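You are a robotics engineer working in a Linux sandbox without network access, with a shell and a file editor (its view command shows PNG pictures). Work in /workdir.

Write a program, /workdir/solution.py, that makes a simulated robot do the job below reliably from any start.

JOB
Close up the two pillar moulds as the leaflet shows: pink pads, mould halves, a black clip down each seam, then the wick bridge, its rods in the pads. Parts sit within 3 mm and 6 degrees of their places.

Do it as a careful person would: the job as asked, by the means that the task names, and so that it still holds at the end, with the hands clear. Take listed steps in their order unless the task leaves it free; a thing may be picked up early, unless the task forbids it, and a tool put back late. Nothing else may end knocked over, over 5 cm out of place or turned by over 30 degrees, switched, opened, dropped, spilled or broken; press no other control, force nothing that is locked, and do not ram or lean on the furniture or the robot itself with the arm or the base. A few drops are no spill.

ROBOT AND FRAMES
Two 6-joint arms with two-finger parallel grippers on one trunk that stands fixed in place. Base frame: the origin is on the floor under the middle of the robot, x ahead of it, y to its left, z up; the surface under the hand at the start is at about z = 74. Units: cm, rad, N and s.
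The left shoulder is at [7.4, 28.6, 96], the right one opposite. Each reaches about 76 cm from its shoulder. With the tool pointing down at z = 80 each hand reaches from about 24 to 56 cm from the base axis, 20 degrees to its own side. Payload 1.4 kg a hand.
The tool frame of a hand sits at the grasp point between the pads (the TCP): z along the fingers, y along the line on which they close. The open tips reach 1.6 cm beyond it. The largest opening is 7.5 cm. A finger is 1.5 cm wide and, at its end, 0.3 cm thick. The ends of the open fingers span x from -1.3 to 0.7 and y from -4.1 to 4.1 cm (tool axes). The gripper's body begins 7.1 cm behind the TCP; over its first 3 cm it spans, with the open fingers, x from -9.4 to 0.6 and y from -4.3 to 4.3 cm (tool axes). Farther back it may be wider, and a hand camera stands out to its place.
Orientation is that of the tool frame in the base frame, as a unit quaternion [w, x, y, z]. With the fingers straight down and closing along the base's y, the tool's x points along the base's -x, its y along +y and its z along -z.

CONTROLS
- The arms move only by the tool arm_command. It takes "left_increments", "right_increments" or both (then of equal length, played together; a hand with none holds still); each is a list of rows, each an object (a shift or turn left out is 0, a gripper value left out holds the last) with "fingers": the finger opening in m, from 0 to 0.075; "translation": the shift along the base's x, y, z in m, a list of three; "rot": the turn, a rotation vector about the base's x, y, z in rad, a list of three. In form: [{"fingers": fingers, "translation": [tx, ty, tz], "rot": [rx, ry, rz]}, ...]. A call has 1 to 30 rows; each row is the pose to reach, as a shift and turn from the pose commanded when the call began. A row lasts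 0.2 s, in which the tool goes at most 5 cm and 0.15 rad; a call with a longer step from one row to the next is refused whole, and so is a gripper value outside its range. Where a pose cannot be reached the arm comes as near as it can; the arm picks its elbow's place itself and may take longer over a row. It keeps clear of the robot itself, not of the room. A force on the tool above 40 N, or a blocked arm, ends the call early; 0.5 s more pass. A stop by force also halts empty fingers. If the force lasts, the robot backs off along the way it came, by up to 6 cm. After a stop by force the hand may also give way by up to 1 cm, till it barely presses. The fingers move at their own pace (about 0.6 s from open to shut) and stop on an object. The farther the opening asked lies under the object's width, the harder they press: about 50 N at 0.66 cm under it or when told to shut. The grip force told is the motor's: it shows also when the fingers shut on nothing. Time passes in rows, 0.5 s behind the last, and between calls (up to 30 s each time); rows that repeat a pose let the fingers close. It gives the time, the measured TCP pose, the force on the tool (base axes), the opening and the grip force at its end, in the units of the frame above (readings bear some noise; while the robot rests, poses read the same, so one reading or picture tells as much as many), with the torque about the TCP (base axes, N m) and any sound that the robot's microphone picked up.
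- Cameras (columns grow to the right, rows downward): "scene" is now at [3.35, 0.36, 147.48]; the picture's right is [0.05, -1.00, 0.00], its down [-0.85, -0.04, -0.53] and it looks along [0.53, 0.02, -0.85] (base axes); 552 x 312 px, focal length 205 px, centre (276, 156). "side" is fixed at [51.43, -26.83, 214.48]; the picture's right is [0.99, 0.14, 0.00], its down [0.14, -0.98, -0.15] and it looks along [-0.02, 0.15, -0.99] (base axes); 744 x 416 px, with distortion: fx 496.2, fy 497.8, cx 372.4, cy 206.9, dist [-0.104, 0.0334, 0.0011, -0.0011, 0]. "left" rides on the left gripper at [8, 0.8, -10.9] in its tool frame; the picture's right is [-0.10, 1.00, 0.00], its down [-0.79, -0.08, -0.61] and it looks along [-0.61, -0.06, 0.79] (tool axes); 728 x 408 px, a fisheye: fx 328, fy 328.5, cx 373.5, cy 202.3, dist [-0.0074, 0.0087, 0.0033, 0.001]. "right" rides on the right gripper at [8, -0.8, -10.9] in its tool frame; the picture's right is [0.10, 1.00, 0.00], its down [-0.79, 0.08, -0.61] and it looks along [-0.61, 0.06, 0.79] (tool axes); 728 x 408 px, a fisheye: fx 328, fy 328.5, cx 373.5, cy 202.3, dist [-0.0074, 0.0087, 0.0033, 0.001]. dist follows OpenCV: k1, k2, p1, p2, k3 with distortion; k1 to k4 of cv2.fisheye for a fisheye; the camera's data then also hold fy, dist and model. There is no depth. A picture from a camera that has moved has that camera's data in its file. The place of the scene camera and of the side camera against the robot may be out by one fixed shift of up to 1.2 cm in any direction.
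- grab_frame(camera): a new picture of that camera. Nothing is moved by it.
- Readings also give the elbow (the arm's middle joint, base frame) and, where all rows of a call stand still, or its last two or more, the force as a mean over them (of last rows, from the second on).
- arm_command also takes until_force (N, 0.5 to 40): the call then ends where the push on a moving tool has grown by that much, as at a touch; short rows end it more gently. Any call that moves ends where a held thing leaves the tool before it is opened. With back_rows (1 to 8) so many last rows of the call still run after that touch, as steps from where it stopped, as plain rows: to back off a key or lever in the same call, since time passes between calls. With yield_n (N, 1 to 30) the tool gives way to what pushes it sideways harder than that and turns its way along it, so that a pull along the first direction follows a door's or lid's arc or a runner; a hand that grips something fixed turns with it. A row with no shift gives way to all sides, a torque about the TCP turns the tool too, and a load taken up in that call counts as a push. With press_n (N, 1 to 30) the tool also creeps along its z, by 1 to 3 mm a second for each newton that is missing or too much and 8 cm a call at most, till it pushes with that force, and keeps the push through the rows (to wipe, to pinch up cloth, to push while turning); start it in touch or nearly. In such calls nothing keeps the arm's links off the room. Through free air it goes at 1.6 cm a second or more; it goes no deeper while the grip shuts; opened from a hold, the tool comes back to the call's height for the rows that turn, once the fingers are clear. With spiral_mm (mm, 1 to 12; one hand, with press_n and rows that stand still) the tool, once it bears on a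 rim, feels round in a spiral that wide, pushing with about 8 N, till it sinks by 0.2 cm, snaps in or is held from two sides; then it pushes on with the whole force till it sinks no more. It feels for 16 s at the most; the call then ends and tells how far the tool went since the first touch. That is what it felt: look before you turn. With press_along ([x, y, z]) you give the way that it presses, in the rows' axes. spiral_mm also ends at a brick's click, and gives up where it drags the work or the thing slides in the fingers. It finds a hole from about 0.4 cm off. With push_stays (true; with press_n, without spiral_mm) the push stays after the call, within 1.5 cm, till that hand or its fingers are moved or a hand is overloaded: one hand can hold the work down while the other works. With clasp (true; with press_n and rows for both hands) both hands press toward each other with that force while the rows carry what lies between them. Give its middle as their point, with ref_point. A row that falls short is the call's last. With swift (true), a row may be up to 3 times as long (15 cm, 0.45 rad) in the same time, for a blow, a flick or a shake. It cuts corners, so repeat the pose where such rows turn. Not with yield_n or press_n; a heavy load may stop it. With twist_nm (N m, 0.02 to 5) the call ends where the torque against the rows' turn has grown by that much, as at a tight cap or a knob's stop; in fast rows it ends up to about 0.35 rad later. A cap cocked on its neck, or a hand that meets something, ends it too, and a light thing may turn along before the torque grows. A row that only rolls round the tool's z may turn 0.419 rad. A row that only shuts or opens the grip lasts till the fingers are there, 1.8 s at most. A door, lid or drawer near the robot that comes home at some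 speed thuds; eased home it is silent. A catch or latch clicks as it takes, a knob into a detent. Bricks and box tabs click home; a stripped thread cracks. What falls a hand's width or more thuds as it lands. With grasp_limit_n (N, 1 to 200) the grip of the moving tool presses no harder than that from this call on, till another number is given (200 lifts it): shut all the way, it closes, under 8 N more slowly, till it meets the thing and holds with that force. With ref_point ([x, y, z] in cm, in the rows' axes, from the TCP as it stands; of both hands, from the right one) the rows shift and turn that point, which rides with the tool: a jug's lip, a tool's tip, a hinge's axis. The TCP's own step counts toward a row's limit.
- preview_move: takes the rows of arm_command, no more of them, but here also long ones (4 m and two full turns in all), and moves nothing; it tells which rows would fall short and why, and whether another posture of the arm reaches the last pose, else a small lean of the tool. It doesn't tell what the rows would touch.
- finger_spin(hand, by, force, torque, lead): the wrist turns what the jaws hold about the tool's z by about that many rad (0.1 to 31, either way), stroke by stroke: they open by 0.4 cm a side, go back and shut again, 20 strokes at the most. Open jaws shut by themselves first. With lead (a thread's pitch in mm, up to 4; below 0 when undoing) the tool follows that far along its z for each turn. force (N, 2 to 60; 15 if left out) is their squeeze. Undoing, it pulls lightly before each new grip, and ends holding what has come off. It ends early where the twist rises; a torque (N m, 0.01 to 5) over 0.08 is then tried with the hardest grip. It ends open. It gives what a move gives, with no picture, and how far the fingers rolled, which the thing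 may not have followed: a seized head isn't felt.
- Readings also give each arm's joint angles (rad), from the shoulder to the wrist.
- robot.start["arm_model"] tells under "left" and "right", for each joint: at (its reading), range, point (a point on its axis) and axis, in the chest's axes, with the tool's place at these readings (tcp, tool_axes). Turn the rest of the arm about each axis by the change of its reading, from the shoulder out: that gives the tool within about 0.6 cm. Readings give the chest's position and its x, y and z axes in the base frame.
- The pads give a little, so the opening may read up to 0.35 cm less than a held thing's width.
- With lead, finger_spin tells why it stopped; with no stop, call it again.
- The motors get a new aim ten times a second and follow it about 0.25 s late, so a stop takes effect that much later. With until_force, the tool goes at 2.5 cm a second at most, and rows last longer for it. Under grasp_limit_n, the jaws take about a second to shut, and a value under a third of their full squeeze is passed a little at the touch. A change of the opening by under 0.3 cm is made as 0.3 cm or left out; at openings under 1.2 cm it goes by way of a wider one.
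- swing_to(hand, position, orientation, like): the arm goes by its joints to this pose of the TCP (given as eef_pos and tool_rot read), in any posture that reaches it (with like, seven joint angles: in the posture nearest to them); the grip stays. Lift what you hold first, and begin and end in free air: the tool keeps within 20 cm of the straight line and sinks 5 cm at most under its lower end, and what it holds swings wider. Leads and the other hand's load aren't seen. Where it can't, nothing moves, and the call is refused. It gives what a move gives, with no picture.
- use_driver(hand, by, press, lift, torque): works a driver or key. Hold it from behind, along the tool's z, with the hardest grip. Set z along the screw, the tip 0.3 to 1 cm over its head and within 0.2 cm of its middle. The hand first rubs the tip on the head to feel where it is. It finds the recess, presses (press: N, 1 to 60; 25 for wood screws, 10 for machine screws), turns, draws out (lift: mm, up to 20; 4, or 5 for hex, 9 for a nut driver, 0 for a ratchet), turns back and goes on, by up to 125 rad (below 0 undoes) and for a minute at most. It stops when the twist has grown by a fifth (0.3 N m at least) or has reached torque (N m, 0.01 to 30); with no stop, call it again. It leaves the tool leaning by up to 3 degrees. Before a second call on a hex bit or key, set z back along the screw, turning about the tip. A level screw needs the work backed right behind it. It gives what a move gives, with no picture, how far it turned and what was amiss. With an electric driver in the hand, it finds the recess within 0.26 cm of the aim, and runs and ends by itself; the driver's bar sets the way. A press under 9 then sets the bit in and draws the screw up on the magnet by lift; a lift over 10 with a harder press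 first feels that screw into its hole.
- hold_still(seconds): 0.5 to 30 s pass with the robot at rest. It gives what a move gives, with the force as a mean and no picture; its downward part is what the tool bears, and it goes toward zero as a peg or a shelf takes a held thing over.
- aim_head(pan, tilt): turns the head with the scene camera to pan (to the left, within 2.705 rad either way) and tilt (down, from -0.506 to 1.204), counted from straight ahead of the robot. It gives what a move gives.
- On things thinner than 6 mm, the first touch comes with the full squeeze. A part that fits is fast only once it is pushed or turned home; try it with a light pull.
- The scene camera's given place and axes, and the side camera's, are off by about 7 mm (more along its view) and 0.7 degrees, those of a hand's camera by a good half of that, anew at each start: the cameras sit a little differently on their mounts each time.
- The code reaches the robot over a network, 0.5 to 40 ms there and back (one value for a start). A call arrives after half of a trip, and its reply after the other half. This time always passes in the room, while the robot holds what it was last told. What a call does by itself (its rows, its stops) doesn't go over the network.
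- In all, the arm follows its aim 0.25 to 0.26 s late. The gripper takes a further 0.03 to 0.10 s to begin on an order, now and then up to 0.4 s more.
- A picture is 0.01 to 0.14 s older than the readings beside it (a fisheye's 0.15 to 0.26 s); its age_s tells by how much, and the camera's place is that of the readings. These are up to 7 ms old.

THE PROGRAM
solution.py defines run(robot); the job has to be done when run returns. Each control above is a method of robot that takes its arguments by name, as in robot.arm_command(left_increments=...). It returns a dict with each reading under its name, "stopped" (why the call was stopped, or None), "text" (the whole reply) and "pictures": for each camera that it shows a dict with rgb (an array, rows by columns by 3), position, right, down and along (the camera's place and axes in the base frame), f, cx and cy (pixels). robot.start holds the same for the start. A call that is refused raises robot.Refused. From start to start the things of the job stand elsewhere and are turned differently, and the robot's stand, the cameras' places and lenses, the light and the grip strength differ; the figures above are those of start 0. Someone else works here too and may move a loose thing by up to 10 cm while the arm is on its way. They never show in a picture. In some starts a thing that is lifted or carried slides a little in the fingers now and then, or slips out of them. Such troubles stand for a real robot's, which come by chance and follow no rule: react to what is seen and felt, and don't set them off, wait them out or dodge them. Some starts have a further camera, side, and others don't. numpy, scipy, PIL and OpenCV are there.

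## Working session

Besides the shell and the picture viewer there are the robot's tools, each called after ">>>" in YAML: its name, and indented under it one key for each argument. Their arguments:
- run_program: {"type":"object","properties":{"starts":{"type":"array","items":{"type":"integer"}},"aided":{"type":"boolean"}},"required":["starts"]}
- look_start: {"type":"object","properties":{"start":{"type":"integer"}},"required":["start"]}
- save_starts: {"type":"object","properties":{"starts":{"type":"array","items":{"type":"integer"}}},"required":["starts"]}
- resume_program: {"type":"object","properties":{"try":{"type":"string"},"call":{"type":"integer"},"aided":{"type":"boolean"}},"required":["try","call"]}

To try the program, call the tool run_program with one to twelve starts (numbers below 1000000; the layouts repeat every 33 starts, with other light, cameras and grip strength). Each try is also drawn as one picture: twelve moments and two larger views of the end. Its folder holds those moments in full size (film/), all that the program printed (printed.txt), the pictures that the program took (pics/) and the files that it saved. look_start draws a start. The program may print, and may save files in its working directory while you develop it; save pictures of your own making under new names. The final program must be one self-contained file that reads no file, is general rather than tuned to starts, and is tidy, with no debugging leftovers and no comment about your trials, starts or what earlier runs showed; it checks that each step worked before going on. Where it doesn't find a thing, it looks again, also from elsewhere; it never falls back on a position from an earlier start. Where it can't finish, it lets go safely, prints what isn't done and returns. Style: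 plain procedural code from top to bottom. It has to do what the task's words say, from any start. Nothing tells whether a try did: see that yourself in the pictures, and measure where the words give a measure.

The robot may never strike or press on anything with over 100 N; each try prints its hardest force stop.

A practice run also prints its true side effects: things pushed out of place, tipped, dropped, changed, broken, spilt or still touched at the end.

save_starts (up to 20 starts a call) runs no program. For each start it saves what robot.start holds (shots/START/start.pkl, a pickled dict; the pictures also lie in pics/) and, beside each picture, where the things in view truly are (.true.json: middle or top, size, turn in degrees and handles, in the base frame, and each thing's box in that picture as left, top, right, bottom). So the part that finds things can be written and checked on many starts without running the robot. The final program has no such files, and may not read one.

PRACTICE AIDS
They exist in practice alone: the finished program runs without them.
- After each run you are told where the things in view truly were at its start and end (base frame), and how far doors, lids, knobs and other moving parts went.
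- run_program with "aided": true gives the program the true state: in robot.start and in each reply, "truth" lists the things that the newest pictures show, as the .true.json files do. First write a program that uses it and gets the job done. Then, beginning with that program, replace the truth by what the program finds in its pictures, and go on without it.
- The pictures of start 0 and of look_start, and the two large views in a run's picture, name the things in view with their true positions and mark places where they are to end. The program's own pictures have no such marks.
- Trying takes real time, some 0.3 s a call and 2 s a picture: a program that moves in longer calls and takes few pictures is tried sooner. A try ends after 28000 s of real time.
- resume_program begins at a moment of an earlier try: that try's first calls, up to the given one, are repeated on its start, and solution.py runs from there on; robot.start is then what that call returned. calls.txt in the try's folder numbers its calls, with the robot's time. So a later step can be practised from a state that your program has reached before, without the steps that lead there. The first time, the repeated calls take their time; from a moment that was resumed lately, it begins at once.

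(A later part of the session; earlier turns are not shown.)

View /workdir/v/a.png

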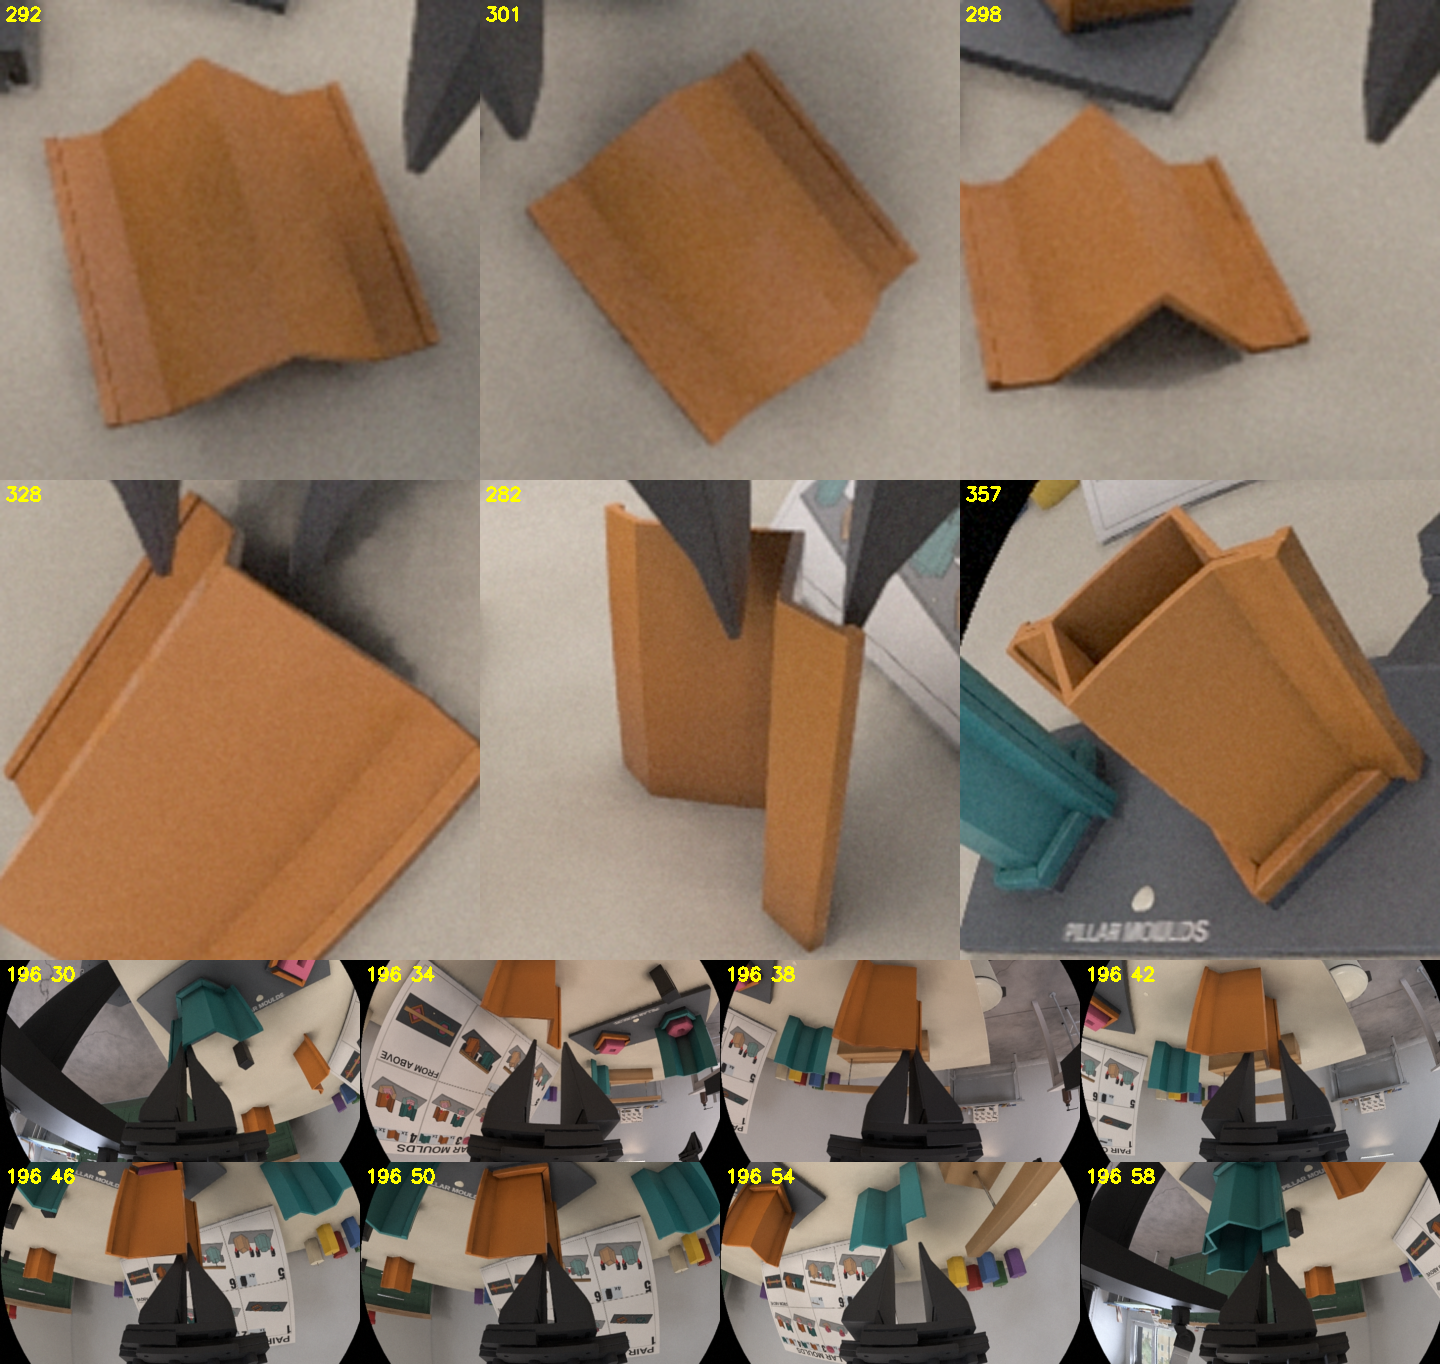

